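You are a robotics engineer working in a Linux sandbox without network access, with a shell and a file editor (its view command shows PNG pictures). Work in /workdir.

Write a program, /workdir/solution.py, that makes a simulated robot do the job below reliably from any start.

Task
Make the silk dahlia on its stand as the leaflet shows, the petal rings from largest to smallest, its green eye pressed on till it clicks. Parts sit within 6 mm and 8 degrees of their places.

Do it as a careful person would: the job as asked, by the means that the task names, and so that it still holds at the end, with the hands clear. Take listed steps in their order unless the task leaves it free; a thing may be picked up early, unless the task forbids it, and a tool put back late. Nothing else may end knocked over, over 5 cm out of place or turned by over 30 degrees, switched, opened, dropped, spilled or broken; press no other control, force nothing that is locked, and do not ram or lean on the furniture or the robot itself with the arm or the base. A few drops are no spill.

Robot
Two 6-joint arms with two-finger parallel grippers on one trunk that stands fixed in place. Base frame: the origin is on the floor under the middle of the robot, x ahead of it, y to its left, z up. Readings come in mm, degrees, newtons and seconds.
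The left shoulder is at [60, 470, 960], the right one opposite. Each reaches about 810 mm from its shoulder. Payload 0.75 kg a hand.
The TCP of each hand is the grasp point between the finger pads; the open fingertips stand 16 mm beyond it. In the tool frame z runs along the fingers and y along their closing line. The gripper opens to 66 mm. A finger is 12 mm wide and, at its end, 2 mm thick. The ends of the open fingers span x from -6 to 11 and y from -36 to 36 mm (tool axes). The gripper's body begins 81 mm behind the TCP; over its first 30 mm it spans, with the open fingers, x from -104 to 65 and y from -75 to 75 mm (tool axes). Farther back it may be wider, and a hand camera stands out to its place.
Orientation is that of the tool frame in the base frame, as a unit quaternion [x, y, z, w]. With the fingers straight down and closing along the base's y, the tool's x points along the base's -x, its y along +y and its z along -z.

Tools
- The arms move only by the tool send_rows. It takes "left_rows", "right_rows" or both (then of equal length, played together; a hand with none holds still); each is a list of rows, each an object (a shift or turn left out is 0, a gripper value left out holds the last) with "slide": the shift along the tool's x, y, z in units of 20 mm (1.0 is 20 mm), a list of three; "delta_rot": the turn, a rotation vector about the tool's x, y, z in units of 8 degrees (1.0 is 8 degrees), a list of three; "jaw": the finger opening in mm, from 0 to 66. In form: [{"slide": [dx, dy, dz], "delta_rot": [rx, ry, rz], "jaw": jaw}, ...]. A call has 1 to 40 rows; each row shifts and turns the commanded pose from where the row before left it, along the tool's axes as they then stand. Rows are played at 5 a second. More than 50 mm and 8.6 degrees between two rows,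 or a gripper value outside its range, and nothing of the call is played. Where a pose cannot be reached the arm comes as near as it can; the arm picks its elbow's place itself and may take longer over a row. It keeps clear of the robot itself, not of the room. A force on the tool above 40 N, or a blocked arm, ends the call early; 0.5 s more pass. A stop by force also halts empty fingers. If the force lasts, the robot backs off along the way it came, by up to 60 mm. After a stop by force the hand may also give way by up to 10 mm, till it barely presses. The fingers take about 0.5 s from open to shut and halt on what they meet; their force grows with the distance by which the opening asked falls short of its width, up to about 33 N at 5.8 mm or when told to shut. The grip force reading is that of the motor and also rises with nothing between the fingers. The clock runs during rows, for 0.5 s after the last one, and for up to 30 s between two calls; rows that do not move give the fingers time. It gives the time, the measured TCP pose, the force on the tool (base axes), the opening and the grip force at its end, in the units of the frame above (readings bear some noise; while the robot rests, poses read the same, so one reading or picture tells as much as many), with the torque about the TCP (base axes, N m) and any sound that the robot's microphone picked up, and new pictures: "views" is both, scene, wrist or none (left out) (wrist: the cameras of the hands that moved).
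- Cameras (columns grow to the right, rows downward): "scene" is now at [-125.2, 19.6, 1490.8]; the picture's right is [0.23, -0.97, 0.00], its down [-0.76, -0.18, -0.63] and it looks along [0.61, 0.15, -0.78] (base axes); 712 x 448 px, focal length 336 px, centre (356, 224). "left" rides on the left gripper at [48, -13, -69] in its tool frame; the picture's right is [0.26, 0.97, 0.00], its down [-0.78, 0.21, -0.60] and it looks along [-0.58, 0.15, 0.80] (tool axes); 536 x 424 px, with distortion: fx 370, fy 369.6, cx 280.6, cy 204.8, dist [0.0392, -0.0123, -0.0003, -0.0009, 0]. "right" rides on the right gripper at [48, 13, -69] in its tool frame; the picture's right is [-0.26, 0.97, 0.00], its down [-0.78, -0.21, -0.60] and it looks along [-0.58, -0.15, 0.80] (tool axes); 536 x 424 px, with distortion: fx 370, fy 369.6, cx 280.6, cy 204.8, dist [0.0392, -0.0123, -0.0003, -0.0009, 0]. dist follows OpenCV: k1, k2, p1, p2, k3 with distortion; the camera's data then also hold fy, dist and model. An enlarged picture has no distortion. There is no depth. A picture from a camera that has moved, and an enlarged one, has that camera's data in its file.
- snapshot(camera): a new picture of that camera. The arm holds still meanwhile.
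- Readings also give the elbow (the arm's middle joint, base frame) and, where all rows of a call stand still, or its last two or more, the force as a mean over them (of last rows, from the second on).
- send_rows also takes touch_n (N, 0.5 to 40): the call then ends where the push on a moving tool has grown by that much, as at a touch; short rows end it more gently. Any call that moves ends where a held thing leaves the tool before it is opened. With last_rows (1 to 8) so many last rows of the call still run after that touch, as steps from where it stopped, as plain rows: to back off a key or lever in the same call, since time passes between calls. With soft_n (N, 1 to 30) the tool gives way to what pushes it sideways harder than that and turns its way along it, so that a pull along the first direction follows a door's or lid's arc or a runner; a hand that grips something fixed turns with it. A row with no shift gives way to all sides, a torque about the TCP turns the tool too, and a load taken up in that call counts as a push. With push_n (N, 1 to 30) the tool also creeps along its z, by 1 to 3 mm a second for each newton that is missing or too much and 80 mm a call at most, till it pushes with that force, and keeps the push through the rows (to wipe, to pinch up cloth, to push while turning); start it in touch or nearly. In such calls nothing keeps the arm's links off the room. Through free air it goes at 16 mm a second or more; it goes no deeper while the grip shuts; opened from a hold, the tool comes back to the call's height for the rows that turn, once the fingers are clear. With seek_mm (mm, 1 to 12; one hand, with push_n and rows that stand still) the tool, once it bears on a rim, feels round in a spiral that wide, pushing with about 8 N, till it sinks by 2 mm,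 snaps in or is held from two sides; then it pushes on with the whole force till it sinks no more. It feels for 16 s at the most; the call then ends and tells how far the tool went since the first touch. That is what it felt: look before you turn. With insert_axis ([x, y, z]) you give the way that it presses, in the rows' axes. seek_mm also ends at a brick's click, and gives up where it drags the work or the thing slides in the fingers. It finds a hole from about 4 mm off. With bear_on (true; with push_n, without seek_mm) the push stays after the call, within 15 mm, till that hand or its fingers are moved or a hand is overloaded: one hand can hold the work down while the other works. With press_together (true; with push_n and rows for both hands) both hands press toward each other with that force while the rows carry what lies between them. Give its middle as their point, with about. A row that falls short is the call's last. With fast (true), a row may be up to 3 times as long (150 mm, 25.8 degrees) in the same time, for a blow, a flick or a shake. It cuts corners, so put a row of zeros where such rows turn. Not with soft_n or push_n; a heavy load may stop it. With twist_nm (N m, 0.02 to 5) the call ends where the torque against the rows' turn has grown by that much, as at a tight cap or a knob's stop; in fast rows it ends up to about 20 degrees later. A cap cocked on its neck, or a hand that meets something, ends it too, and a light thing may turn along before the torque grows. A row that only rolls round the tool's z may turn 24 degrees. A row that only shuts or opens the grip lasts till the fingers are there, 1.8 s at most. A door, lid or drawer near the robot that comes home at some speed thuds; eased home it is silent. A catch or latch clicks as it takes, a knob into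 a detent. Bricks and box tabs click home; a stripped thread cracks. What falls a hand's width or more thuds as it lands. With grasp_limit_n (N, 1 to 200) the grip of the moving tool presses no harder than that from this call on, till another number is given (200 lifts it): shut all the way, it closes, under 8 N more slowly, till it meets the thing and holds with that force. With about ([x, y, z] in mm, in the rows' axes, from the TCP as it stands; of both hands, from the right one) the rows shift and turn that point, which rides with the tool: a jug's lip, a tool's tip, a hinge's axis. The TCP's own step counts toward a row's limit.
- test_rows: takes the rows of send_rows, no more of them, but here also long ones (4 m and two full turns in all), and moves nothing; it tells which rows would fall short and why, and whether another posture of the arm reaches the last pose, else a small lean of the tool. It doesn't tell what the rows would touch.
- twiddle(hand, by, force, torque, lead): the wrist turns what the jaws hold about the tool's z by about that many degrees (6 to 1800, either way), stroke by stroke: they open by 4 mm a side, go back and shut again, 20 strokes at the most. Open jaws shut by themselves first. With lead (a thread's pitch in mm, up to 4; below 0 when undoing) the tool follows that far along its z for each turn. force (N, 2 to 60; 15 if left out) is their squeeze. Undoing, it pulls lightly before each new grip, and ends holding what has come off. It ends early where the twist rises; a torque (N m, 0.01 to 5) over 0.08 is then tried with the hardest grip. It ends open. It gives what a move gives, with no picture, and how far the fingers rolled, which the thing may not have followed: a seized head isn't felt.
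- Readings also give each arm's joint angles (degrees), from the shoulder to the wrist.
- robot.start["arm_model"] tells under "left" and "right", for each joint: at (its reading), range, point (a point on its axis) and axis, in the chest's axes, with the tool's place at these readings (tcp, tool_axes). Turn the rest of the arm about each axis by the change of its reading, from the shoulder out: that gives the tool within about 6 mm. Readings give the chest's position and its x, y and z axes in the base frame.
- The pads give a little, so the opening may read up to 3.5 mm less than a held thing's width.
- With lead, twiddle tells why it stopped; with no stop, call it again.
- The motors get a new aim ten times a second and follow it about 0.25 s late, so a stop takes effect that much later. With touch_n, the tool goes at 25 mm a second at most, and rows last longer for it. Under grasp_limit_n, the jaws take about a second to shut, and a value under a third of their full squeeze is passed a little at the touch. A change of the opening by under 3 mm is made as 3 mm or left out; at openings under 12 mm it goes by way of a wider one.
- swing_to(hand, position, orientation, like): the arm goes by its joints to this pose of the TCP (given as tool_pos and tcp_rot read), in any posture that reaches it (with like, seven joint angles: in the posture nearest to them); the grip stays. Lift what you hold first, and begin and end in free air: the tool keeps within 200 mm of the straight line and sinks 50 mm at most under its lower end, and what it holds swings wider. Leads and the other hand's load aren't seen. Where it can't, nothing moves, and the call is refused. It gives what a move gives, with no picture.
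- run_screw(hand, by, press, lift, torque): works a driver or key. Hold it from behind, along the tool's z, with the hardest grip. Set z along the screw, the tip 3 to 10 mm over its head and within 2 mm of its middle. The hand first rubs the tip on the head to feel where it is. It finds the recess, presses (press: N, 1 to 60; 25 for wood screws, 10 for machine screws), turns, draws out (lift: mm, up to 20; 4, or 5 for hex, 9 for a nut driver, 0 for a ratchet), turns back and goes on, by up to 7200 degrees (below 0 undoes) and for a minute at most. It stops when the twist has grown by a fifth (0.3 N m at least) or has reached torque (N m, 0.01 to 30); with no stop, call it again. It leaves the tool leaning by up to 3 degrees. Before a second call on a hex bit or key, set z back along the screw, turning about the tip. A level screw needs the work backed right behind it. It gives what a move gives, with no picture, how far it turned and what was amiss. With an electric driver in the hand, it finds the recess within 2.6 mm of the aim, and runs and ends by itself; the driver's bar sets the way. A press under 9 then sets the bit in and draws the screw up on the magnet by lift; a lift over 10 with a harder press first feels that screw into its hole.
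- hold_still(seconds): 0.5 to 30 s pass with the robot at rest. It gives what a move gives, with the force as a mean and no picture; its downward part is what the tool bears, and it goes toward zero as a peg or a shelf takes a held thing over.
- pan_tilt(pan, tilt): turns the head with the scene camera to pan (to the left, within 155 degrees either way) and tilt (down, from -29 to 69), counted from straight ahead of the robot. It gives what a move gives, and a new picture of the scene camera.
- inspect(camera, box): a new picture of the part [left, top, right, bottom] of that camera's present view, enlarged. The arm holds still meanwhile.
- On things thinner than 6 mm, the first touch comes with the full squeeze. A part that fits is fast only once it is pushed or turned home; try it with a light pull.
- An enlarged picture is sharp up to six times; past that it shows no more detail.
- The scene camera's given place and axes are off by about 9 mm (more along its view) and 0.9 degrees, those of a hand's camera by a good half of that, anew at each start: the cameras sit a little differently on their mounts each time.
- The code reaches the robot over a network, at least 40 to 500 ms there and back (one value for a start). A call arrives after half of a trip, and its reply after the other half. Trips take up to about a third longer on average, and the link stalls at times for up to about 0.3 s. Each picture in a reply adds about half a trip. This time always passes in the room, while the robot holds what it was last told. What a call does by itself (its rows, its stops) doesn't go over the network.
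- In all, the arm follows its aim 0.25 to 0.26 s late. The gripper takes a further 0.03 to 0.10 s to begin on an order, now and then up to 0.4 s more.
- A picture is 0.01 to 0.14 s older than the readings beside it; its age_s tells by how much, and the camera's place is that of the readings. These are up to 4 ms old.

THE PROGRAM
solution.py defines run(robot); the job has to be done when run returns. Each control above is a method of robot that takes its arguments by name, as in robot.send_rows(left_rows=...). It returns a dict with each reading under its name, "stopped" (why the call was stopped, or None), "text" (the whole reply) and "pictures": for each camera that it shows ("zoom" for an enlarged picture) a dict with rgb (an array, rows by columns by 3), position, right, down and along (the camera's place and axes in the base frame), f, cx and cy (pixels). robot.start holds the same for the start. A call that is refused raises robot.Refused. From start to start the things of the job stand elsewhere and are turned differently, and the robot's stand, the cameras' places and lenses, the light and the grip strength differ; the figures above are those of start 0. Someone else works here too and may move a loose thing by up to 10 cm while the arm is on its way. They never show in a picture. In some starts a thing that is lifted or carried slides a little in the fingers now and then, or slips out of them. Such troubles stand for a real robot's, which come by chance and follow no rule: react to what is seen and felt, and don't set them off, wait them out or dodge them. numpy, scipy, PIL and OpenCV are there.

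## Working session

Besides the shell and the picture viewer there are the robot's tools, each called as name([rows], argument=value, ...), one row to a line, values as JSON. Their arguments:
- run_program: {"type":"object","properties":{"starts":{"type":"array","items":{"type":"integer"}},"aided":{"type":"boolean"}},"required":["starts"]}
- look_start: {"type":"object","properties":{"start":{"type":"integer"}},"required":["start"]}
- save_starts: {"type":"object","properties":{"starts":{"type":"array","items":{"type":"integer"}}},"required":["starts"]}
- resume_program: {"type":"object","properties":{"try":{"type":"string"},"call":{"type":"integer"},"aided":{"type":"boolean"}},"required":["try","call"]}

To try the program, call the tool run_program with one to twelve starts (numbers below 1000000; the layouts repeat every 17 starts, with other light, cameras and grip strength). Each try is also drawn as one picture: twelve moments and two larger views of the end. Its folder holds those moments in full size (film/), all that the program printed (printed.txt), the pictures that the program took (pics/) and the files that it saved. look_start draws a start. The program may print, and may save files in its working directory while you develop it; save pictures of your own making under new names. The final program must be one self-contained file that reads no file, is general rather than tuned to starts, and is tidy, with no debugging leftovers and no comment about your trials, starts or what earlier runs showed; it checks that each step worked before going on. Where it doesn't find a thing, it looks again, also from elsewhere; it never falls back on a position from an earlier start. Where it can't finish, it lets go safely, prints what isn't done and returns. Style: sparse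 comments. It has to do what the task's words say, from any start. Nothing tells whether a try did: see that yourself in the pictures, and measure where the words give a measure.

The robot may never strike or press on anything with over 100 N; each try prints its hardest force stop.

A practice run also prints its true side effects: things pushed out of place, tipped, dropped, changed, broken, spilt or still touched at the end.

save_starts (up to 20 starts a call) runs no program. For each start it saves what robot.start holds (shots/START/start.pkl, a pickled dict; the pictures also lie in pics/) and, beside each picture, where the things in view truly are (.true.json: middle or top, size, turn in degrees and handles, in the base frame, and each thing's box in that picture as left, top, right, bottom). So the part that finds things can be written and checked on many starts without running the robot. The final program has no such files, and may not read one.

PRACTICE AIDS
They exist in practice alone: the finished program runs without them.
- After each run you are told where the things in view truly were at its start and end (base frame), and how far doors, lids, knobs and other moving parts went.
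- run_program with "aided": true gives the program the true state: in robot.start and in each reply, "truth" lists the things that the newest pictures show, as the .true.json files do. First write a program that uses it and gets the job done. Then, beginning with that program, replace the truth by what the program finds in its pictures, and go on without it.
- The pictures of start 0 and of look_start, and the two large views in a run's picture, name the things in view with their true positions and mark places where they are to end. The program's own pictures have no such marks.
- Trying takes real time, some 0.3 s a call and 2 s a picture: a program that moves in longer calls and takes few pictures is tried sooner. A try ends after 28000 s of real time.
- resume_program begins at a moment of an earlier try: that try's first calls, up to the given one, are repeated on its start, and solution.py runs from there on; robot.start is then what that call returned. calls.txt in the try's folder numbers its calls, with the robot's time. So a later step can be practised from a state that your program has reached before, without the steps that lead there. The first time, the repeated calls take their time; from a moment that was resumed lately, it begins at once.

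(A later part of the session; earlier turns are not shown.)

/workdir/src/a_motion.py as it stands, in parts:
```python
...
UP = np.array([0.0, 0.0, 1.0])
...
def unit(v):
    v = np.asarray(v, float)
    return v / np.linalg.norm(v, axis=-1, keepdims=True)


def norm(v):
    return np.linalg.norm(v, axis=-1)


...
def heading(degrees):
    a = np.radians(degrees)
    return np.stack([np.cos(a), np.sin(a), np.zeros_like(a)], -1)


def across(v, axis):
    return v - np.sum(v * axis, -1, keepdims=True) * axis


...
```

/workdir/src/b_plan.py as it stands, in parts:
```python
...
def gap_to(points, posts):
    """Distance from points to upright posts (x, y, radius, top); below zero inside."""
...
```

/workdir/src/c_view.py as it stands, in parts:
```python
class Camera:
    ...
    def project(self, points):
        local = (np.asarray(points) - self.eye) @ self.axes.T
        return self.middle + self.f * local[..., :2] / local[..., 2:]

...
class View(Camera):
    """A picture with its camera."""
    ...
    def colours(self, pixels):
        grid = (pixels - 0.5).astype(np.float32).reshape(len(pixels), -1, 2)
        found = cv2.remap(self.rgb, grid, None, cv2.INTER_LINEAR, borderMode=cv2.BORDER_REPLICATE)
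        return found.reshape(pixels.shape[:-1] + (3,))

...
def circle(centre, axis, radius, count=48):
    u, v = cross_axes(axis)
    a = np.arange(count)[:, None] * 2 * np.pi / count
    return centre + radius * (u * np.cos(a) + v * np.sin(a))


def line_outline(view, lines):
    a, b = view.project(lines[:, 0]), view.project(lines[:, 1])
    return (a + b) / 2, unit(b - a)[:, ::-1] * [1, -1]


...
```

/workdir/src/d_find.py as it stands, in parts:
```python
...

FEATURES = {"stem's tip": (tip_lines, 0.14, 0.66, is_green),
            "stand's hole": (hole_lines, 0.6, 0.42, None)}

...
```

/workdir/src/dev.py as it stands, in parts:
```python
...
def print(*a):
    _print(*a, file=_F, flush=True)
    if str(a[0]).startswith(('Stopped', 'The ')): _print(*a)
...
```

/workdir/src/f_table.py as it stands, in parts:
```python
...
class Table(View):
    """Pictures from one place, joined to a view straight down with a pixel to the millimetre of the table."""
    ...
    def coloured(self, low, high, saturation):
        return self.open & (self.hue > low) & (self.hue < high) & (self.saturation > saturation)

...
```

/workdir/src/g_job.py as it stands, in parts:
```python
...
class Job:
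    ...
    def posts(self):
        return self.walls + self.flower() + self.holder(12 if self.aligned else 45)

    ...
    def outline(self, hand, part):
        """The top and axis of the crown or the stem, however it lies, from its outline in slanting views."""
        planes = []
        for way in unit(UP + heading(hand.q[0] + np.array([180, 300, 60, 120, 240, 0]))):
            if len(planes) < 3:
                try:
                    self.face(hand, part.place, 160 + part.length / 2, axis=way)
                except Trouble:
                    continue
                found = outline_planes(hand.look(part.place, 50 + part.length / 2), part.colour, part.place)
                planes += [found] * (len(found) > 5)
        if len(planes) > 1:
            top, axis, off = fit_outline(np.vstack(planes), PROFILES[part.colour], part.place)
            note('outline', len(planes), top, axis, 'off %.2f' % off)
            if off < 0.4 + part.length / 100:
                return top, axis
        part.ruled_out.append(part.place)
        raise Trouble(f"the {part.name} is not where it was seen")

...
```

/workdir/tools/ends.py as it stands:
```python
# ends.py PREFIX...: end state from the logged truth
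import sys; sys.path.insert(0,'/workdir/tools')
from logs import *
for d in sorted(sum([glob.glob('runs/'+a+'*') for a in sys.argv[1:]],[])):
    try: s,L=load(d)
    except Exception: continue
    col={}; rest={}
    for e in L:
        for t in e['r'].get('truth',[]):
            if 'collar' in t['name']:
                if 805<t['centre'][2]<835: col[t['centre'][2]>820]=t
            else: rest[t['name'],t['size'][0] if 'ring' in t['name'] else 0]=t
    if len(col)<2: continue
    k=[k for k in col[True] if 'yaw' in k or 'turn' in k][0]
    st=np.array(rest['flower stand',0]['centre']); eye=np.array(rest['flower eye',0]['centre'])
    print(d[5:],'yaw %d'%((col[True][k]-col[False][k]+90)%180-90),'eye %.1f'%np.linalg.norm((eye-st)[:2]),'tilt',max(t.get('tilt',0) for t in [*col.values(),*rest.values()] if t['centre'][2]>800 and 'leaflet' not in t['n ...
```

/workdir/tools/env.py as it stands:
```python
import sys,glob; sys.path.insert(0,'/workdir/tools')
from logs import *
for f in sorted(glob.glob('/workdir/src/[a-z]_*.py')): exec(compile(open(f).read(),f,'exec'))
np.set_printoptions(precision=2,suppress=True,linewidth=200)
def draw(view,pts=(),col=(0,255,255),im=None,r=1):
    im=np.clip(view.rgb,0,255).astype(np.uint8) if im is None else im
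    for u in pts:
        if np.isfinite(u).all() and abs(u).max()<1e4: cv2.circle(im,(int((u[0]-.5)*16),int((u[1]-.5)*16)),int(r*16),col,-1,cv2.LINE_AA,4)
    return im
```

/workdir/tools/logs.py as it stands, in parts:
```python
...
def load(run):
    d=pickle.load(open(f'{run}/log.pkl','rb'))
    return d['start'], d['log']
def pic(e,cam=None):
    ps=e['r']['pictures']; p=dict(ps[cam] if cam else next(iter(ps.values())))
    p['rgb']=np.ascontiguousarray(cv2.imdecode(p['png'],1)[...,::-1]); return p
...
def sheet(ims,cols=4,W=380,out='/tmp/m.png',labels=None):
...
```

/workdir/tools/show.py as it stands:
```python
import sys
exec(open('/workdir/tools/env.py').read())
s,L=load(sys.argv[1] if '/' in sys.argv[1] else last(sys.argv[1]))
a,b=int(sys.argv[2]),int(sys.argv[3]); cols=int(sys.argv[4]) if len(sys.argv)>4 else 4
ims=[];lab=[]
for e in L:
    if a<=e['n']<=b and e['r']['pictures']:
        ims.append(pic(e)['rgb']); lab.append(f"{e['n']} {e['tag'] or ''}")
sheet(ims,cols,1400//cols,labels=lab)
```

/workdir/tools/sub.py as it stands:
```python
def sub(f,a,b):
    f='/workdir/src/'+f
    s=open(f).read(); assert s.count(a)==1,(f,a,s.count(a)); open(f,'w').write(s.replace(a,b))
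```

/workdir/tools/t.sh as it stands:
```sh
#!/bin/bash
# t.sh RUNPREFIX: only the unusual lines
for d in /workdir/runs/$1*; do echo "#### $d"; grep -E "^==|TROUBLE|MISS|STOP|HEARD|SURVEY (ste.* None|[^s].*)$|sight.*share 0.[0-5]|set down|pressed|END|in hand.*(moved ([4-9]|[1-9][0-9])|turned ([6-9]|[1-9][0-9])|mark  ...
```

run_program(starts=[163,164,165,166,167,168,169,170], aided=true)

```text
start 163: the program ran to its end; ended at 1241 s after 825 calls; force stops 0; side effects: none; picture: runs/065_start163/film.png
truly, at the start (base frame, mm): flower stand middle [467.0, 85.0, 760.0], turned 151.0 degrees; dahlia stem middle [555.0, -283.0, 837.0], turned -96.0 degrees; dahlia leaf collar middle [529.0, -161.0, 757.0], turned -96.0 degrees; dahlia leaf collar middle [595.0, -168.0, 757.0], turned -96.0 degrees; dahlia calyx middle [323.0, -116.0, 750.0], turned 93.0 degrees; petal ring middle [558.0, 495.0, 754.0], turned -89.0 degrees; petal ring middle [348.0, 314.0, 758.0], turned 106.0 degrees; petal ring middle [340.0, 507.0, 760.0], turned -24.0 degrees; petal ring middle [481.0, 334.0, 761.0], turned 122.0 degrees; petal ring middle [333.0, -201.0, 762.0], turned 72.0 degrees; petal ring middle [393.0, -319.0, 754.0], turned -158.0 degrees; stamen crown middle [459.0, -306.0, 755.0], turned 175.0 degrees; flower eye middle [589.0, -255.0, 755.0], turned 40.0 degrees; dahlia trimmings board middle [477.0, -196.0, 757.0], turned -96.0 degrees; dahlia parts board middle [434.0, 401.0, 747.0], turned -87.0 degrees
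truly, at the end (base frame, mm): flower stand middle [467.0, 85.0, 760.0], turned 151.0 degrees; dahlia leaf collar middle [467.0, 83.0, 829.0], turned -44.0 degrees; dahlia leaf collar middle [467.0, 83.0, 811.0], turned -44.0 degrees; petal ring middle [467.0, 83.0, 856.0], turned 38.0 degrees; petal ring middle [467.0, 82.0, 869.0], turned -10.0 degrees; petal ring middle [466.0, 82.0, 881.0], turned -173.0 degrees; petal ring middle [467.0, 82.0, 891.0], turned -162.0 degrees; petal ring middle [467.0, 81.0, 900.0], turned -108.0 degrees; petal ring middle [467.0, 81.0, 907.0], turned 4.0 degrees; stamen crown middle [466.0, 81.0, 911.0], turned -30.0 degrees; flower eye middle [466.0, 81.0, 921.0], turned -31.0 degrees; dahlia parts board middle [435.0, 401.0, 747.0], turned -87.0 degrees

start 164: the program ran to its end; ended at 1243 s after 798 calls; force stops 0; side effects: none; picture: runs/065_start164/film.png
truly, at the start (base frame, mm): flower stand middle [474.0, 111.0, 760.0], turned 25.0 degrees; dahlia stem middle [555.0, -268.0, 837.0], turned -87.0 degrees; dahlia leaf collar middle [510.0, -153.0, 757.0], turned -87.0 degrees; dahlia leaf collar middle [592.0, -116.0, 757.0], turned -81.0 degrees; dahlia calyx middle [449.0, -154.0, 754.0], turned -98.0 degrees; petal ring middle [602.0, 438.0, 754.0], turned 14.0 degrees; petal ring middle [392.0, 307.0, 758.0], turned 163.0 degrees; petal ring middle [443.0, 448.0, 760.0], turned 51.0 degrees; petal ring middle [538.0, 287.0, 761.0], turned 74.0 degrees; petal ring middle [316.0, -93.0, 762.0], turned 150.0 degrees; petal ring middle [364.0, -217.0, 760.0], turned 142.0 degrees; stamen crown middle [507.0, -266.0, 755.0], turned -44.0 degrees; flower eye middle [592.0, -307.0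, 755.0], turned -112.0 degrees; dahlia parts board middle [464.0, 335.0, 747.0], turned -96.0 degrees; dahlia trimmings board middle [464.0, -195.0, 757.0], turned -87.0 degrees
truly, at the end (base frame, mm): flower stand middle [474.0, 111.0, 760.0], turned 25.0 degrees; dahlia leaf collar middle [474.0, 109.0, 829.0], turned -24.0 degrees; dahlia leaf collar middle [474.0, 110.0, 811.0], turned -19.0 degrees; petal ring middle [473.0, 109.0, 856.0], turned -174.0 degrees; petal ring middle [474.0, 109.0, 869.0], turned -109.0 degrees; petal ring middle [474.0, 108.0, 881.0], turned 113.0 degrees; petal ring middle [474.0, 108.0, 891.0], turned 70.0 degrees; petal ring middle [474.0, 108.0, 900.0], turned 50.0 degrees; petal ring middle [474.0, 108.0, 907.0], turned -52.0 degrees; stamen crown middle [474.0, 108.0, 911.0], turned 62.0 degrees; flower eye middle [474.0, 108.0, 921.0], turned -139.0 degrees; dahlia parts board middle [464.0, 335.0, 747.0], turned -96.0 degrees

start 165: the program ran to its end; ended at 1700 s after 977 calls; force stops 0; side effects: none; picture: runs/065_start165/film.png
truly, at the start (base frame, mm): flower stand middle [487.0, 68.0, 760.0], turned -36.0 degrees; dahlia stem middle [552.0, -358.0, 837.0], turned -90.0 degrees; dahlia leaf collar middle [488.0, -148.0, 751.0], turned 107.0 degrees; dahlia leaf collar middle [578.0, -180.0, 757.0], turned 85.0 degrees; dahlia calyx middle [711.0, -326.0, 746.0], turned 99.0 degrees; petal ring middle [584.0, 381.0, 754.0], turned -26.0 degrees; petal ring middle [334.0, 172.0, 758.0], turned -12.0 degrees; petal ring middle [384.0, 416.0, 759.0], turned -46.0 degrees; petal ring middle [550.0, 214.0, 761.0], turned -90.0 degrees; petal ring middle [393.0, -197.0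, 762.0], turned 75.0 degrees; petal ring middle [387.0, -375.0, 760.0], turned -161.0 degrees; stamen crown middle [558.0, -399.0, 755.0], turned 32.0 degrees; flower eye middle [502.0, -339.0, 755.0], turned -42.0 degrees; dahlia trimmings board middle [465.0, -280.0, 757.0], turned -90.0 degrees; dahlia parts board middle [465.0, 290.0, 747.0], turned -90.0 degrees
truly, at the end (base frame, mm): flower stand middle [487.0, 68.0, 760.0], turned -36.0 degrees; dahlia leaf collar middle [489.0, 69.0, 811.0], turned 79.0 degrees; dahlia leaf collar middle [489.0, 69.0, 829.0], turned 79.0 degrees; petal ring middle [489.0, 70.0, 856.0], turned -51.0 degrees; petal ring middle [489.0, 69.0, 869.0], turned 148.0 degrees; petal ring middle [489.0, 70.0, 881.0], turned -140.0 degrees; petal ring middle [490.0, 70.0, 891.0], turned -96.0 degrees; petal ring middle [490.0, 70.0, 900.0], turned -155.0 degrees; petal ring middle [490.0, 70.0, 907.0], turned 17.0 degrees; stamen crown middle [490.0, 71.0, 911.0], turned 156.0 degrees; flower eye middle [490.0, 70.0, 921.0], turned 65.0 degrees; dahlia parts board middle [465.0, 290.0, 747.0], turned -90.0 degrees

start 166: the program ran to its end; ended at 1450 s after 816 calls; force stops 0; side effects: none; picture: runs/065_start166/film.png
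truly, at the start (base frame, mm): flower stand middle [378.0, 20.0, 760.0], turned -20.0 degrees; dahlia stem middle [502.0, -308.0, 837.0], turned -90.0 degrees; dahlia leaf collar middle [463.0, -190.0, 757.0], turned -90.0 degrees; dahlia leaf collar middle [579.0, -160.0, 751.0], turned 91.0 degrees; dahlia calyx middle [255.0, -353.0, 749.0], turned -8.0 degrees; petal ring middle [530.0, 422.0, 754.0], turned 68.0 degrees; petal ring middle [381.0, 241.0, 758.0], turned -79.0 degrees; petal ring middle [364.0, 373.0, 760.0], turned 115.0 degrees; petal ring middle [516.0, 252.0, 761.0], turned -79.0 degrees; petal ring middle [295.0, -112.0, 762.0], turned 135.0 degrees; petal ring middle [296.0, -227.0, 760.0], turned 45.0 degrees; stamen crown middle [536.0, -264.0, 755.0], turned 96.0 degrees; flower eye middle [310.0, -297.0, 755.0], turned 57.0 degrees; dahlia trimmings board middle [415.0, -230.0, 757.0], turned -90.0 degrees; dahlia parts board middle [419.0, 311.0, 747.0], turned -79.0 degrees; dahlia leaflet middle [739.0, 70.0, 873.0], turned -85.0 degrees
truly, at the end (base frame, mm): flower stand middle [378.0, 20.0, 760.0], turned -20.0 degrees; dahlia leaf collar middle [377.0, 19.0, 811.0], turned -59.0 degrees; dahlia leaf collar middle [377.0, 18.0, 829.0], turned 120.0 degrees; petal ring middle [376.0, 18.0, 856.0], turned 43.0 degrees; petal ring middle [376.0, 18.0, 869.0], turned -3.0 degrees; petal ring middle [376.0, 18.0, 881.0], turned 167.0 degrees; petal ring middle [376.0, 17.0, 891.0], turned 56.0 degrees; petal ring middle [376.0, 17.0, 900.0], turned -24.0 degrees; petal ring middle [375.0, 18.0, 907.0], turned 165.0 degrees; stamen crown middle [375.0, 18.0, 911.0], turned 161.0 degrees; flower eye middle [375.0, 17.0, 921.0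], turned -27.0 degrees; dahlia parts board middle [419.0, 311.0, 747.0], turned -79.0 degrees; dahlia trimmings board middle [415.0, -230.0, 757.0], turned -90.0 degrees

start 167: the program ran to its end; ended at 1645 s after 814 calls; force stops 0; side effects: none; picture: runs/065_start167/film.png
truly, at the start (base frame, mm): flower stand middle [392.0, 73.0, 760.0], turned 16.0 degrees; dahlia stem middle [552.0, -258.0, 837.0], turned -90.0 degrees; dahlia leaf collar middle [327.0, -309.0, 749.0], turned -4.0 degrees; dahlia leaf collar middle [593.0, -151.0, 757.0], turned 114.0 degrees; dahlia calyx middle [497.0, -93.0, 754.0], turned -120.0 degrees; petal ring middle [599.0, 510.0, 754.0], turned -91.0 degrees; petal ring middle [384.0, 259.0, 754.0], turned -108.0 degrees; petal ring middle [335.0, 464.0, 760.0], turned -133.0 degrees; petal ring middle [581.0, 309.0, 761.0], turned 169.0 degrees; petal ring middle [303.0, -124.0, 756.0], turned 54.0 degrees; petal ring middle [360.0, -225.0, 760.0], turned -90.0 degrees; stamen crown middle [459.0, -305.0, 752.0], turned -174.0 degrees; flower eye middle [600.0, -277.0, 755.0], turned 94.0 degrees; dahlia trimmings board middle [465.0, -180.0, 757.0], turned -90.0 degrees
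truly, at the end (base frame, mm): flower stand middle [392.0, 73.0, 760.0], turned 16.0 degrees; dahlia leaf collar middle [392.0, 72.0, 829.0], turned -163.0 degrees; dahlia leaf collar middle [392.0, 72.0, 811.0], turned -166.0 degrees; petal ring middle [392.0, 71.0, 856.0], turned -125.0 degrees; petal ring middle [392.0, 70.0, 869.0], turned -161.0 degrees; petal ring middle [392.0, 70.0, 881.0], turned 103.0 degrees; petal ring middle [392.0, 71.0, 891.0], turned 166.0 degrees; petal ring middle [392.0, 70.0, 900.0], turned -108.0 degrees; petal ring middle [392.0, 70.0, 907.0], turned 95.0 degrees; stamen crown middle [392.0, 70.0, 911.0], turned 5.0 degrees; flower eye middle [392.0, 70.0, 921.0], turned 69.0 degrees; dahlia parts board middle [474.0, 396.0, 747.0], turned -86.0 degrees

start 168: the program ran to its end; ended at 1127 s after 725 calls; force stops 0; side effects: none; picture: runs/065_start168/film.png
truly, at the start (base frame, mm): flower stand middle [380.0, 71.0, 760.0], turned 163.0 degrees; dahlia stem middle [562.0, -280.0, 837.0], turned -89.0 degrees; dahlia leaf collar middle [522.0, -162.0, 757.0], turned -89.0 degrees; dahlia leaf collar middle [589.0, -162.0, 757.0], turned -89.0 degrees; dahlia calyx middle [438.0, -98.0, 754.0], turned 44.0 degrees; petal ring middle [510.0, 406.0, 754.0], turned -5.0 degrees; petal ring middle [347.0, 308.0, 758.0], turned -96.0 degrees; petal ring middle [307.0, 464.0, 760.0], turned 43.0 degrees; petal ring middle [517.0, 267.0, 758.0], turned -109.0 degrees; petal ring middle [355.0, -89.0, 762.0], turned 89.0 degrees; petal ring middle [384.0, -311.0, 760.0], turned 25.0 degrees; stamen crown middle [487.0, -279.0, 755.0], turned 152.0 degrees; flower eye middle [388.0, -243.0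, 755.0], turned -38.0 degrees; dahlia trimmings board middle [474.0, -203.0, 757.0], turned -89.0 degrees
truly, at the end (base frame, mm): flower stand middle [380.0, 71.0, 760.0], turned 163.0 degrees; dahlia leaf collar middle [379.0, 71.0, 811.0], turned -14.0 degrees; dahlia leaf collar middle [379.0, 71.0, 829.0], turned -11.0 degrees; petal ring middle [378.0, 71.0, 856.0], turned -60.0 degrees; petal ring middle [378.0, 71.0, 869.0], turned 171.0 degrees; petal ring middle [378.0, 71.0, 881.0], turned -80.0 degrees; petal ring middle [377.0, 71.0, 891.0], turned 173.0 degrees; petal ring middle [377.0, 71.0, 900.0], turned 7.0 degrees; petal ring middle [377.0, 71.0, 907.0], turned -119.0 degrees; stamen crown middle [377.0, 71.0, 911.0], turned -48.0 degrees; flower eye middle [377.0, 71.0, 921.0], turned 144.0 degrees; dahlia parts board middle [443.0, 397.0, 747.0], turned -90.0 degrees

start 169: the program ran to its end; ended at 1483 s after 754 calls; force stops 0; side effects: none; picture: runs/065_start169/film.png
truly, at the start (base frame, mm): flower stand middle [483.0, -13.0, 760.0], turned -55.0 degrees; dahlia stem middle [552.0, -308.0, 837.0], turned -90.0 degrees; dahlia leaf collar middle [513.0, -190.0, 757.0], turned -90.0 degrees; dahlia leaf collar middle [596.0, -194.0, 757.0], turned -74.0 degrees; dahlia calyx middle [445.0, -150.0, 754.0], turned -90.0 degrees; petal ring middle [517.0, 416.0, 754.0], turned -6.0 degrees; petal ring middle [339.0, 277.0, 758.0], turned 142.0 degrees; petal ring middle [350.0, 424.0, 760.0], turned -20.0 degrees; petal ring middle [531.0, 216.0, 761.0], turned -93.0 degrees; petal ring middle [324.0, -200.0, 762.0], turned -97.0 degrees; petal ring middle [372.0, -347.0, 760.0], turned 133.0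 degrees; stamen crown middle [585.0, -360.0, 750.0], turned 158.0 degrees; flower eye middle [447.0, -336.0, 755.0], turned -54.0 degrees; dahlia trimmings board middle [465.0, -230.0, 757.0], turned -90.0 degrees; dahlia parts board middle [472.0, 336.0, 747.0], turned -96.0 degrees
truly, at the end (base frame, mm): flower stand middle [483.0, -13.0, 760.0], turned -55.0 degrees; dahlia leaf collar middle [482.0, -13.0, 811.0], turned 1.0 degrees; dahlia leaf collar middle [481.0, -12.0, 829.0], turned 0.0 degrees; dahlia calyx middle [481.0, -12.0, 844.0], turned -164.0 degrees; petal ring middle [481.0, -12.0, 856.0], turned 79.0 degrees; petal ring middle [481.0, -12.0, 869.0], turned -37.0 degrees; petal ring middle [481.0, -11.0, 881.0], turned 135.0 degrees; petal ring middle [481.0, -12.0, 891.0], turned 3.0 degrees; petal ring middle [481.0, -12.0, 900.0], turned 120.0 degrees; petal ring middle [481.0, -11.0, 907.0], turned -45.0 degrees; stamen crown middle [481.0, -11.0, 911.0], turned -77.0 degrees; flower eye middle [480.0, -11.0, 921.0], turned 132.0 degrees; dahlia parts board middle [472.0, 336.0, 747.0], turned -96.0 degrees

start 170: the program ran to its end; ended at 1230 s after 774 calls; force stops 0; side effects: none; picture: runs/065_start170/film.png
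truly, at the start (base frame, mm): flower stand middle [484.0, -75.0, 760.0], turned 155.0 degrees; dahlia stem middle [652.0, -358.0, 837.0], turned -90.0 degrees; dahlia leaf collar middle [613.0, -240.0, 757.0], turned -90.0 degrees; dahlia leaf collar middle [710.0, -249.0, 757.0], turned 178.0 degrees; dahlia calyx middle [520.0, -244.0, 754.0], turned -176.0 degrees; petal ring middle [635.0, 403.0, 751.0], turned 94.0 degrees; petal ring middle [502.0, 157.0, 757.0], turned 125.0 degrees; petal ring middle [457.0, 392.0, 760.0], turned 159.0 degrees; petal ring middle [661.0, 166.0, 761.0], turned 29.0 degrees; petal ring middle [436.0, -332.0, 762.0], turned -140.0 degrees; petal ring middle [714.0, -317.0, 760.0], turned 15.0 degrees; stamen crown middle [552.0, -406.0, 752.0], turned 108.0 degrees; flower eye middle [502.0, -316.0, 755.0], turned -178.0 degrees; dahlia trimmings board middle [565.0, -280.0, 757.0], turned -90.0 degrees; dahlia parts board middle [567.0, 278.0, 747.0], turned -93.0 degrees
truly, at the end (base frame, mm): flower stand middle [447.0, -10.0, 760.0], turned 158.0 degrees; dahlia leaf collar middle [447.0, -9.0, 829.0], turned -27.0 degrees; dahlia leaf collar middle [447.0, -9.0, 811.0], turned 158.0 degrees; petal ring middle [446.0, -8.0, 856.0], turned -74.0 degrees; petal ring middle [446.0, -8.0, 869.0], turned 109.0 degrees; petal ring middle [445.0, -8.0, 881.0], turned -114.0 degrees; petal ring middle [445.0, -8.0, 891.0], turned -42.0 degrees; petal ring middle [445.0, -8.0, 900.0], turned 10.0 degrees; petal ring middle [445.0, -8.0, 907.0], turned -25.0 degrees; stamen crown middle [445.0, -7.0, 911.0], turned -29.0 degrees; flower eye middle [445.0, -8.0, 921.0], turned -104.0 degrees
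```

```bash
cd /workdir; tools/t.sh 065 150 | grep -v -E "pressed|END"; python3 tools/ends.py 065
```

```text
#### /workdir/runs/065_start163
== put_on ['eye']
  [730] TROUBLE a place is out of the right hand's reach
  [735] set down eye [ 525.5  -449.5   748.41] tilt 11
#### /workdir/runs/065_start164
== put_on ['first leaf collar']
  [224] HEARD thud
== put_on ['110 mm ring']
  [404] TROUBLE the 110 mm ring is not where it was seen
  [462] MISS [ 2.81 -3.41 -0.42] [ 4.1 -1.3  7.5]
== put_on ['eye']
#### /workdir/runs/065_start165
== put_on ['stamen crown']
  [645] TROUBLE the stamen crown is not where it was seen
  [672] TROUBLE the stamen crown is not where it was seen
  [700] TROUBLE the stamen crown is not where it was seen
  [728] TROUBLE the stamen crown is not where it was seen
  [756] TROUBLE the stamen crown is not where it was seen
  [776] NOTE stand moved [-28.16  -3.69   0.  ] [ 0.16 -0.42 -0.  ]
  [788] TROUBLE the stamen crown is not where it was seen
  [808] NOTE stand moved [-27.15  -3.95   0.  ] [ 0.1  -0.62 -0.  ]
  [820] TROUBLE the stamen crown is not where it was seen
  [860] set down stamen crown [350.5  -99.5  755.94] tilt 96
== put_on ['eye']
#### /workdir/runs/065_start166
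== align []
  [102]    sight stand's hole [380.58  22.2  772.4 ] share 0.39
  [102] TROUBLE the stand's hole is not where it was expected
  [126]    sight stand's hole [349.87 -15.61 774.48] share 0.46
  [128]    sight stand's hole [349.62 -23.12 769.29] share 0.47
  [133] TROUBLE the arms disagree about the stand
== put_on ['eye']
  [773] in hand [ 4.06  0.07 11.2 ] moved 1.4 turned 15.2 lean 24.8 side 4.1 seen 24.9 3.6 mark 0.64 14.5
  [781] in hand [ 3.25 -0.52 13.91] moved 1.4 turned 14.7 lean 39.9 side 1.2 seen 40.2 0.6 mark 0.74 14.5
#### /workdir/runs/065_start167
== survey []
  [11] SURVEY eye None None
== align []
  [117] SURVEY eye None None
== set_stem []
  [156] MISS
== put_on ['110 mm ring']
  [469] MISS [-0.11 -2.99 -0.83] [ 5.9 -3.3 11. ]
== put_on ['eye']
#### /workdir/runs/065_start168
== set_stem []
  [162] TROUBLE the stem's tip is not where it was expected
== put_on ['eye']
#### /workdir/runs/065_start169
== put_on ['eye']
#### /workdir/runs/065_start170
== align []
  [104]    sight stand's hole [456.69 -68.23 793.57] share 0.45
  [106]    sight stand's hole [456.69 -68.23 793.57] share 0.00
  [106] TROUBLE the stand's hole is not where it was expected
== put_on ['eye']
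065_start163 yaw 0 eye 4.1 tilt 5 | 065_start164 yaw -5 eye 3.0 tilt 1 | 065_start165 yaw 0 eye 3.6 tilt 2 | 065_start166 yaw -1 eye 4.2 tilt 1 | 065_start167 yaw 3 eye 3.0 tilt 2 | 065_start168 yaw 3 eye 3.0 tilt 1 | 065_start169 yaw -1 eye 3.6 tilt 2 | 065_start170 yaw -5 eye 2.8 tilt 3 | 
```

```bash
cd /workdir && grep -A70 "put_on \['stamen crown" runs/065_start165/notes.txt | cut -c1-140; python3 tools/show.py runs/065_start165 636 860 8
```

```text
== put_on ['stamen crown']
  [645] outline 3 [ 555.54 -398.71  760.3 ] [-0.02  0.55 -0.84] off 0.50
  [645] TROUBLE the stamen crown is not where it was seen
  [672] outline 3 [ 555.14 -398.92  760.34] [-0.    0.52 -0.86] off 0.61
  [672] TROUBLE the stamen crown is not where it was seen
  [700] outline 3 [ 555.12 -398.65  760.16] [-0.01  0.51 -0.86] off 0.52
  [700] TROUBLE the stamen crown is not where it was seen
  [728] outline 3 [ 555.16 -399.08  759.95] [-0.01  0.51 -0.86] off 0.71
  [728] TROUBLE the stamen crown is not where it was seen
  [756] outline 3 [ 555.07 -398.84  760.19] [-0.04  0.55 -0.84] off 0.61
  [756] TROUBLE the stamen crown is not where it was seen
  [776] NOTE stand moved [-28.16  -3.69   0.  ] [ 0.16 -0.42 -0.  ]
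  [788] outline 3 [ 555.07 -398.79  760.11] [-0.04  0.52 -0.85] off 0.59
  [788] TROUBLE the stamen crown is not where it was seen
  [808] NOTE stand moved [-27.15  -3.95   0.  ] [ 0.1  -0.62 -0.  ]
  [820] outline 3 [ 555.13 -398.74  760.44] [-0.04  0.53 -0.84] off 0.53
  [820] TROUBLE the stamen crown is not where it was seen
  [848] outline 3 [ 555.06 -399.09  760.19] [-0.04  0.49 -0.87] off 0.47
  [858] turn crown [ 0.76 -0.01  0.36] lean 138
  [860] set down stamen crown [350.5  -99.5  755.94] tilt 96
  [877] outline 3 [ 364.99 -121.92  749.53] [0.01 0.   1.  ] off 0.23
  [880]    view [ 0.04 -0.26  0.82] tilt 2 12 mark 0.83
  [883]    view [ 0.02 -0.43  0.36] tilt 1 61 mark 0.84
  [893] at [-0.84 -0.84  1.28] up -1.5 [-4.1 -3.   1.3] tilt 0 lean 39
  [895] in hand [ 2.71 -0.08 15.11] moved 0.9 turned 0.1 lean 39.5 side 0.5 seen 39.4 0.6 mark 0.87 29.1
  [897] in hand [ 2.77 -0.05 15.  ] moved 0.1 turned 0.0 lean 39.5 side 0.5 seen 39.3 0.5 mark 0.77 29.1
  [899] in hand [ 2.64 -0.08 15.07] moved 0.1 turned 0.0 lean 39.5 side 0.5 seen 39.3 0.1 mark 0.70 29.1
  [905] in hand [ 2.63 -0.08 15.13] moved 0.1 turned 0.0 lean 39.5 side 0.5 seen 39.7 0.7 mark 0.85 29.1
  [914] down [ 0.31 -0.12 -9.51] [-0.6 -1.7  1.3] share 0.95
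  [918] top stamen crown dz 0.5 miss 0.2 share 0.79
== put_on ['eye']
  [924]    view [-0.18  1.77 -0.96] tilt 0 0 mark 1.00
  [927]    view [-0.86  1.94  0.53] tilt 3 3 mark 0.91
  [936] at [-0.03 -0.65 -0.1 ] up 0.1 [-2.3 -2.9  1.6] tilt 0 lean 39
  [938] in hand [ 4.25 -0.32 12.36] moved 1.6 turned 0.5 lean 39.5 side 0.0 seen 39.4 -1.3 mark 0.76 14.7
  [938]    covered 5.5 reached 8.5
  [940] in hand [ 4.2  -0.45 12.51] moved 0.2 turned 1.2 lean 39.6 side -1.2 seen 39.7 -1.1 mark 0.79 14.7
  [942] in hand [ 4.12 -0.42 12.59] moved 0.1 turned 0.2 lean 39.7 side -1.1 seen 39.7 -1.1 mark 0.73 14.7
  [948] in hand [ 4.07 -0.48 12.75] moved 0.2 turned 0.1 lean 39.8 side -1.1 seen 39.8 -1.2 mark 0.71 14.7
  [963] HEARD snap
  [963] pressed [  0.2   -0.49 -12.61] [ 3.   3.1 14.9]
  [969] top eye dz -1.3 miss 0.1 share 0.79
END calls 977 cpu 98
rss 521
```

View /tmp/m.png

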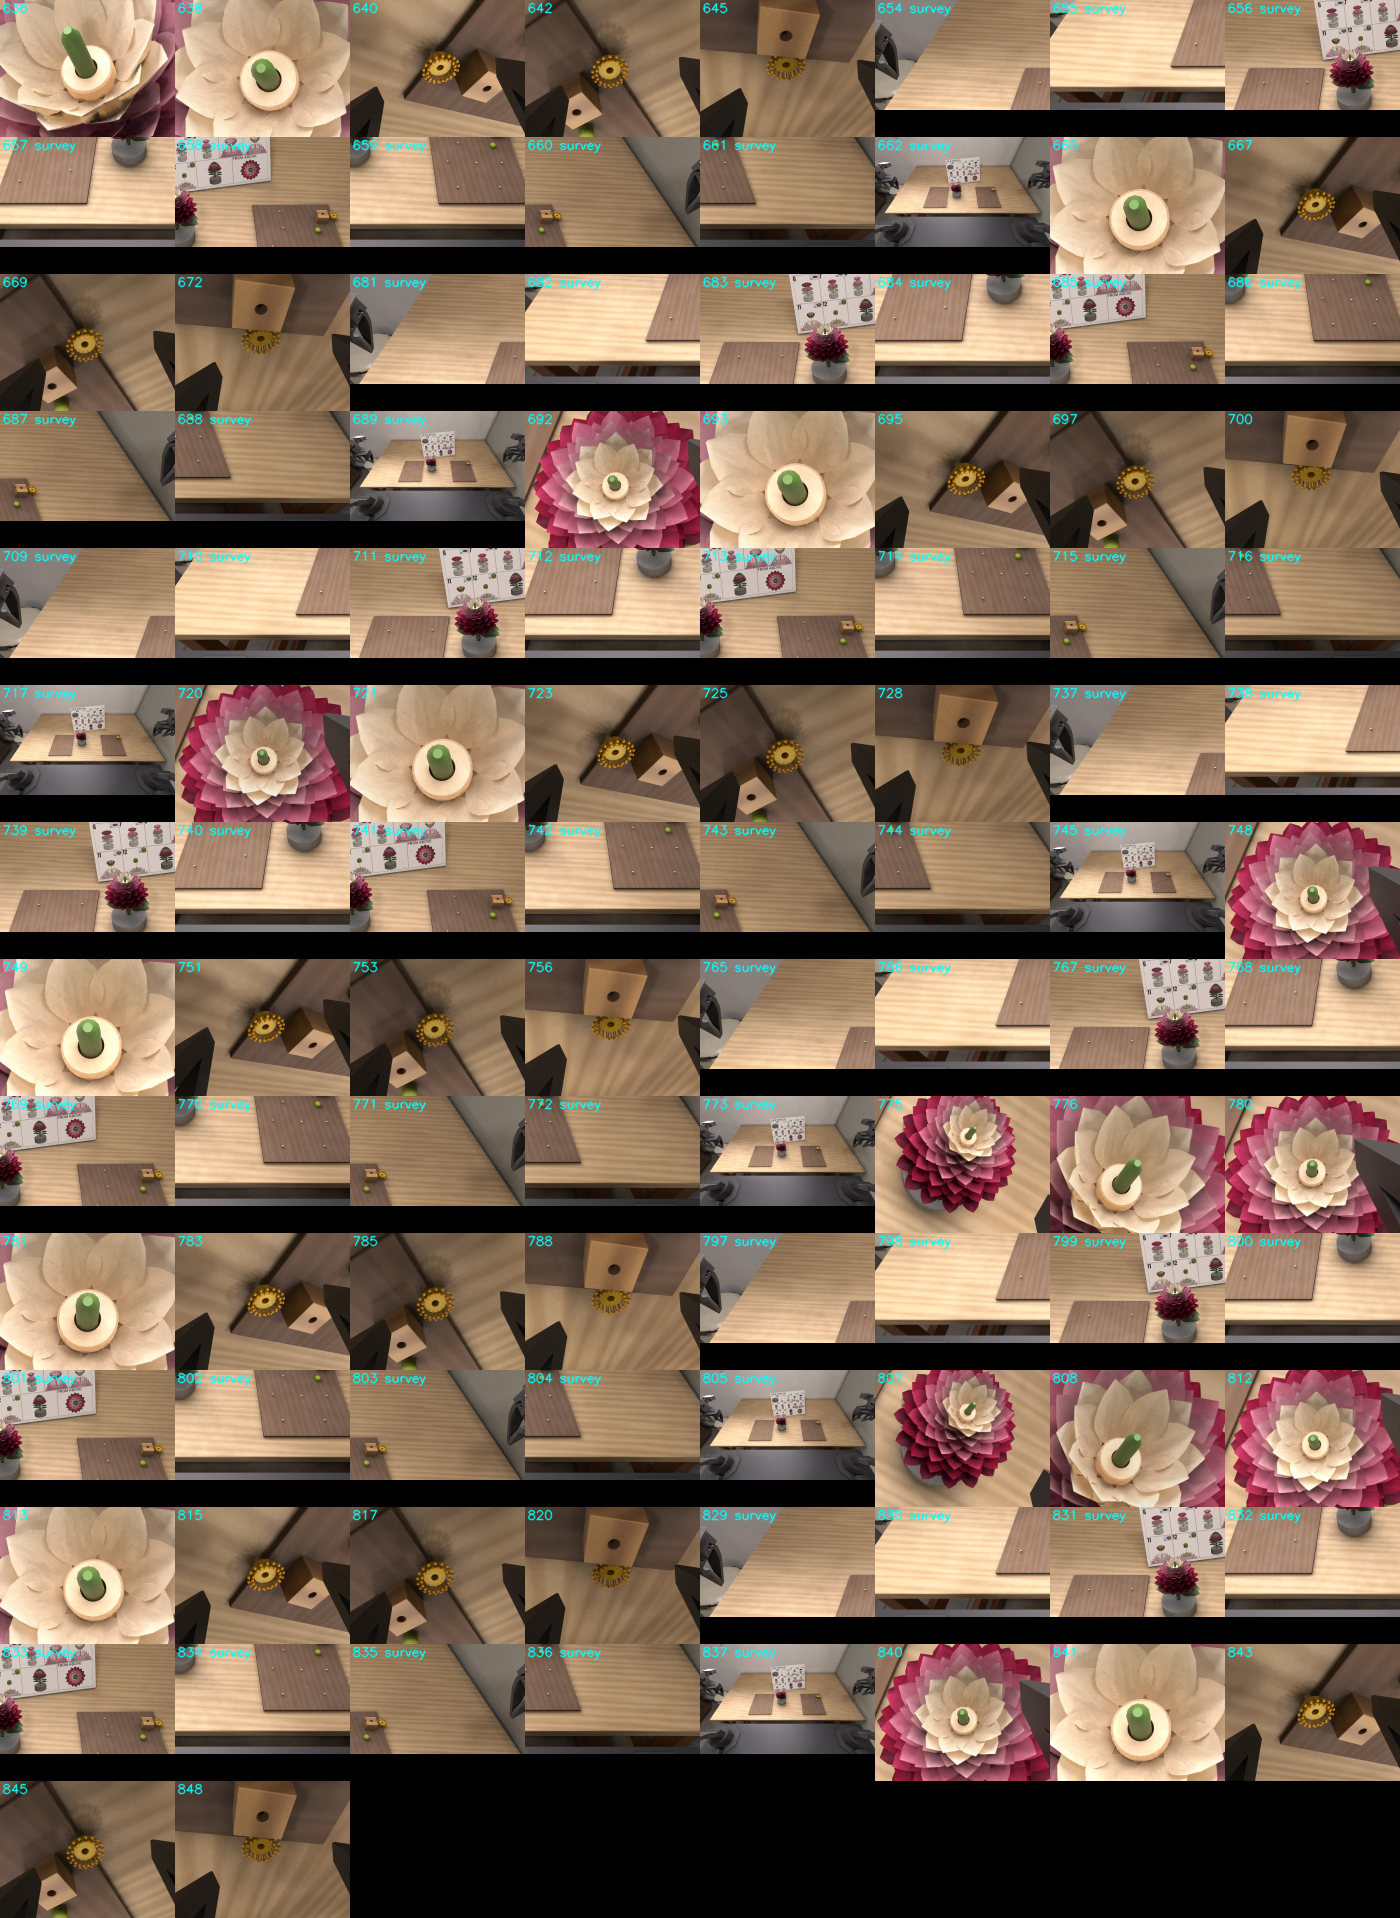

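```bash
cd /workdir && python3 - <<'E'
import sys; sys.path.insert(0,'tools')
from sub import sub
sub('g_job.py','''        planes = []
        for way in unit(UP + heading(hand.q[0] + np.array([180, 300, 60, 120, 240, 0]))):
''','''        planes, ways = [], unit(UP + heading(hand.q[0] + 20 * self.tries + np.array([180, 300, 60, 120, 240, 0])))
        clear = gap_to(part.place + ways[:, None] * np.arange(25, 100, 10)[:, None], self.posts()).min(1)
        for way in ways[np.argsort(-np.minimum(clear, 15), kind="stable")]:
''')
E
grep -B3 -A12 "== align" runs/065_start166/notes.txt | cut -c1-140; python3 - <<'E'
import sys; sys.path.insert(0,'/workdir/tools')
from env import *
ims=[];lab=[]
for run,rng in (('065_start166',range(98,134)),('065_start168',range(155,163))):
    s,L=load('runs/'+run)
    for n in rng:
        e=L[n-1]
        if e['call']=='inspect' and e['tag'] is None and 'shape' in e:
            v=View(pic(e)); name,eye,axes,guess,ax,a,out=e['shape'][-1]
            if name=='rim_lines': continue
            v.eye,v.axes=eye,axes
            f=globals()[name]
            im=draw(v,line_outline(v,f(v,out[0],out[1]))[0]); ims.append(im); lab.append('%d %.2f'%(n,out[2]))
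sheet(ims,6,233,labels=lab)
E
```

```text
== calibrate ['right']
  [86] calibrated right 62 mm ring 11 [ 0.    0.06 -0.27 -0.12 -1.15  0.48] scatter 0.12
tip right [ 3.08 -0.51 17.93] 0.716
== align []
  [96]    sight stand's hole [374.98  21.57 777.11] share 0.79
  [98]    sight stand's hole [375.47  22.   776.96] share 0.64
  [102]    sight stand's hole [380.58  22.2  772.4 ] share 0.39
  [102] TROUBLE the stand's hole is not where it was expected
  [120]    sight stand's hole [375.04  21.58 777.46] share 0.76
  [122]    sight stand's hole [375.68  22.16 776.9 ] share 0.66
  [126]    sight stand's hole [349.87 -15.61 774.48] share 0.46
  [128]    sight stand's hole [349.62 -23.12 769.29] share 0.47
  [131]    sight stand's hole [374.99  21.65 777.61] share 0.78
  [133]    sight stand's hole [375.32  22.1  776.74] share 0.69
  [133] waists [-5.36  2.14] 778.851973695101 778.0085293421489
  [133] TROUBLE the arms disagree about the stand
```

View /tmp/m.png

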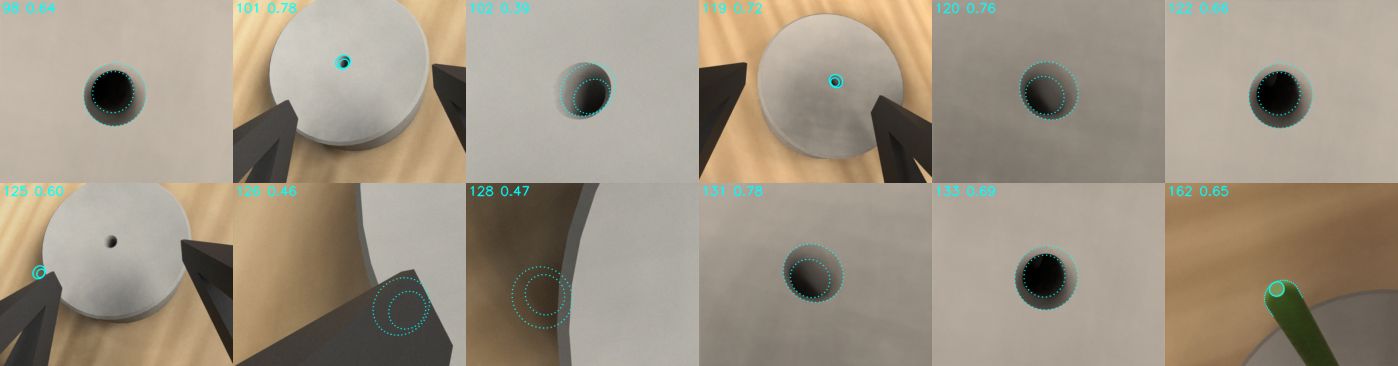

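```bash
cd /workdir && cat > /tmp/hole.py <<'E'
import sys,os; sys.path.insert(0,'/workdir/tools')
from env import *
good=[];bad=[]
for run in sorted(glob.glob('runs/06[01245]*')+glob.glob('runs/05[01]*')):
    if not os.path.exists(run+'/log.pkl'): continue
    s,L=load(run); st=None
    for e in L:
        for t in e['r'].get('truth',[]):
            if t['name']=='flower stand': st=np.array(t['centre'])+[0,0,20]
        if e['call']=='inspect' and 'shape' in e and st is not None:
            name,eye,axes,guess,ax,a,out=e['shape'][-1]
            if name!='hole_lines': continue
            v=View(pic(e)); v.eye,v.axes=eye,axes
            inner,outer=(v.colours(v.project(circle(out[0],UP,r,16))).sum(1) for r in (1.5,7))
            off=norm(across(out[0]-st,unit(st-eye)))
            (good if off<22 else bad).append((np.median(inner)/np.percentile(outer,25),out[2],off,run[-12:],e['n']))
print(len(good),len(bad))
for g in sorted(good)[::-1][:12]: print('good %.2f share %.2f off %.0f'%g[:3],*g[3:])
for g in sorted(bad): print('bad %.2f share %.2f off %.0f'%g[:3],*g[3:])
E
python3 /tmp/hole.py
```

```text
893 11
good 0.60 share 0.71 off 3 064_start162 147
good 0.59 share 0.74 off 3 061_start132 150
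good 0.59 share 0.71 off 2 061_start132 144
good 0.58 share 0.69 off 3 064_start162 146
good 0.58 share 0.70 off 3 050_start115 149
good 0.58 share 0.71 off 3 064_start162 143
good 0.58 share 0.68 off 2 061_start132 143
good 0.58 share 0.72 off 3 061_start132 149
good 0.58 share 0.70 off 3 064_start155 152
good 0.58 share 0.80 off 3 064_start162 153
good 0.57 share 0.69 off 4 060_start119 177
good 0.57 share 0.71 off 3 064_start162 152
bad 0.71 share 0.47 off 53 065_start166 128
bad 0.89 share 0.61 off 48 050_start113 98
bad 0.94 share 0.53 off 52 050_start113 101
bad 0.98 share 0.45 off 37 065_start170 104
bad 0.99 share 0.60 off 40 065_start170 103
bad 1.00 share 0.46 off 46 065_start166 126
bad 1.07 share 0.50 off 47 050_start113 99
bad 1.08 share 0.00 off 55 065_start170 106
bad 1.28 share 0.60 off 48 065_start166 125
bad 3.39 share 0.41 off 102 050_start113 105
bad 3.48 share 0.19 off 101 050_start113 106
```

```bash
cd /workdir && python3 - <<'E'
import sys; sys.path.insert(0,'tools')
from sub import sub
sub('d_find.py','''FEATURES = {''','''def is_dark(view, top, axis):
    inner, outer = (view.colours(view.project(circle(top, axis, radius, 16))).sum(1) for radius in (1.5, 7))
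    return np.median(inner) < 0.7 * np.percentile(outer, 25)


FEATURES = {''')
sub('d_find.py','0.6, 0.42, None)','0.6, 0.42, is_dark)')
E
grep -B2 -A8 "110 mm ring'" runs/065_start164/notes.txt | cut -c1-140; grep -A12 "48 mm ring'" runs/064_start162/notes.txt | cut -c1-140;  grep -E "SURVEY|NOTE" runs/065_start167/notes.txt | cut -c1-140; python3 - <<'E'
import sys; sys.path.insert(0,'/workdir/tools')
from env import *
s,L=load('runs/065_start167')
T=Table([View(pic(e)) for e in L[:12] if e['call']=='inspect'])
u=T.project(np.array([600,-277,755.])).astype(int)
sl=np.s_[u[1]-70:u[1]+70,u[0]-100:u[0]+100]
sheet([np.clip(T.rgb[sl],0,255).astype(np.uint8),(T.coloured(52,78,0.5)[sl]*255).astype(np.uint8)],2,500)
E
```

```text
  [377] down [  0.98  -0.17 -45.6 ] [ 0.7 -0.4  1.8] share 0.94
  [381] top 124 mm ring dz 2.0 miss 0.3 share 0.77
== put_on ['110 mm ring']
  [386]    view [-4.69 -1.64  0.34] tilt 3 16 mark 1.00
  [389]    view [-4.69 -1.64  0.34] tilt 0 0 mark 0.00
  [392]    view [  8.07 -12.1   16.24] tilt 55 55 mark 0.00
  [395]    view [-4.69 -1.64  0.34] tilt 0 0 mark 0.00
  [398]    view [-14.41   3.83  19.19] tilt 56 56 mark 0.00
  [401]    view [-4.69 -1.64  0.34] tilt 0 0 mark 0.00
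  [404]    view [-24.4    1.19 -25.94] tilt 51 51 mark 0.00
  [404] TROUBLE the 110 mm ring is not where it was seen
== put_on ['48 mm ring']
  [606]    view [-29.31  14.79  33.13] tilt 61 55 mark 0.09
  [609]    view [ 12.57 -22.8   -0.94] tilt 58 58 mark 0.00
  [612]    view [ 20.01  13.13 -18.79] tilt 47 47 mark 0.00
  [615]    view [ 10.19   2.27 -42.31] tilt 44 44 mark 0.00
  [618]    view [0. 0. 0.] tilt 0 0 mark 0.00
  [621]    view [-24.64  14.    -4.73] tilt 56 116 mark 0.18
  [624]    view [-29.37  27.37  42.33] tilt 58 89 mark 0.08
  [624] TROUBLE the 48 mm ring is not where it was seen
  [639] SURVEY 48 mm ring [595.98 443.39 757.  ] [ 604.71 -358.98  757.  ]
  [644]    view [-1.84  3.69 -0.09] tilt 1 17 mark 0.99
  [647]    view [-1.39  3.5  -0.67] tilt 0 54 mark 0.99
  [658] at [-0.33 -0.33  0.47] up -0.6 [-4.   0.3  0.9] tilt 0 lean 36
  [11] SURVEY eye None None
  [117] SURVEY eye None None
```

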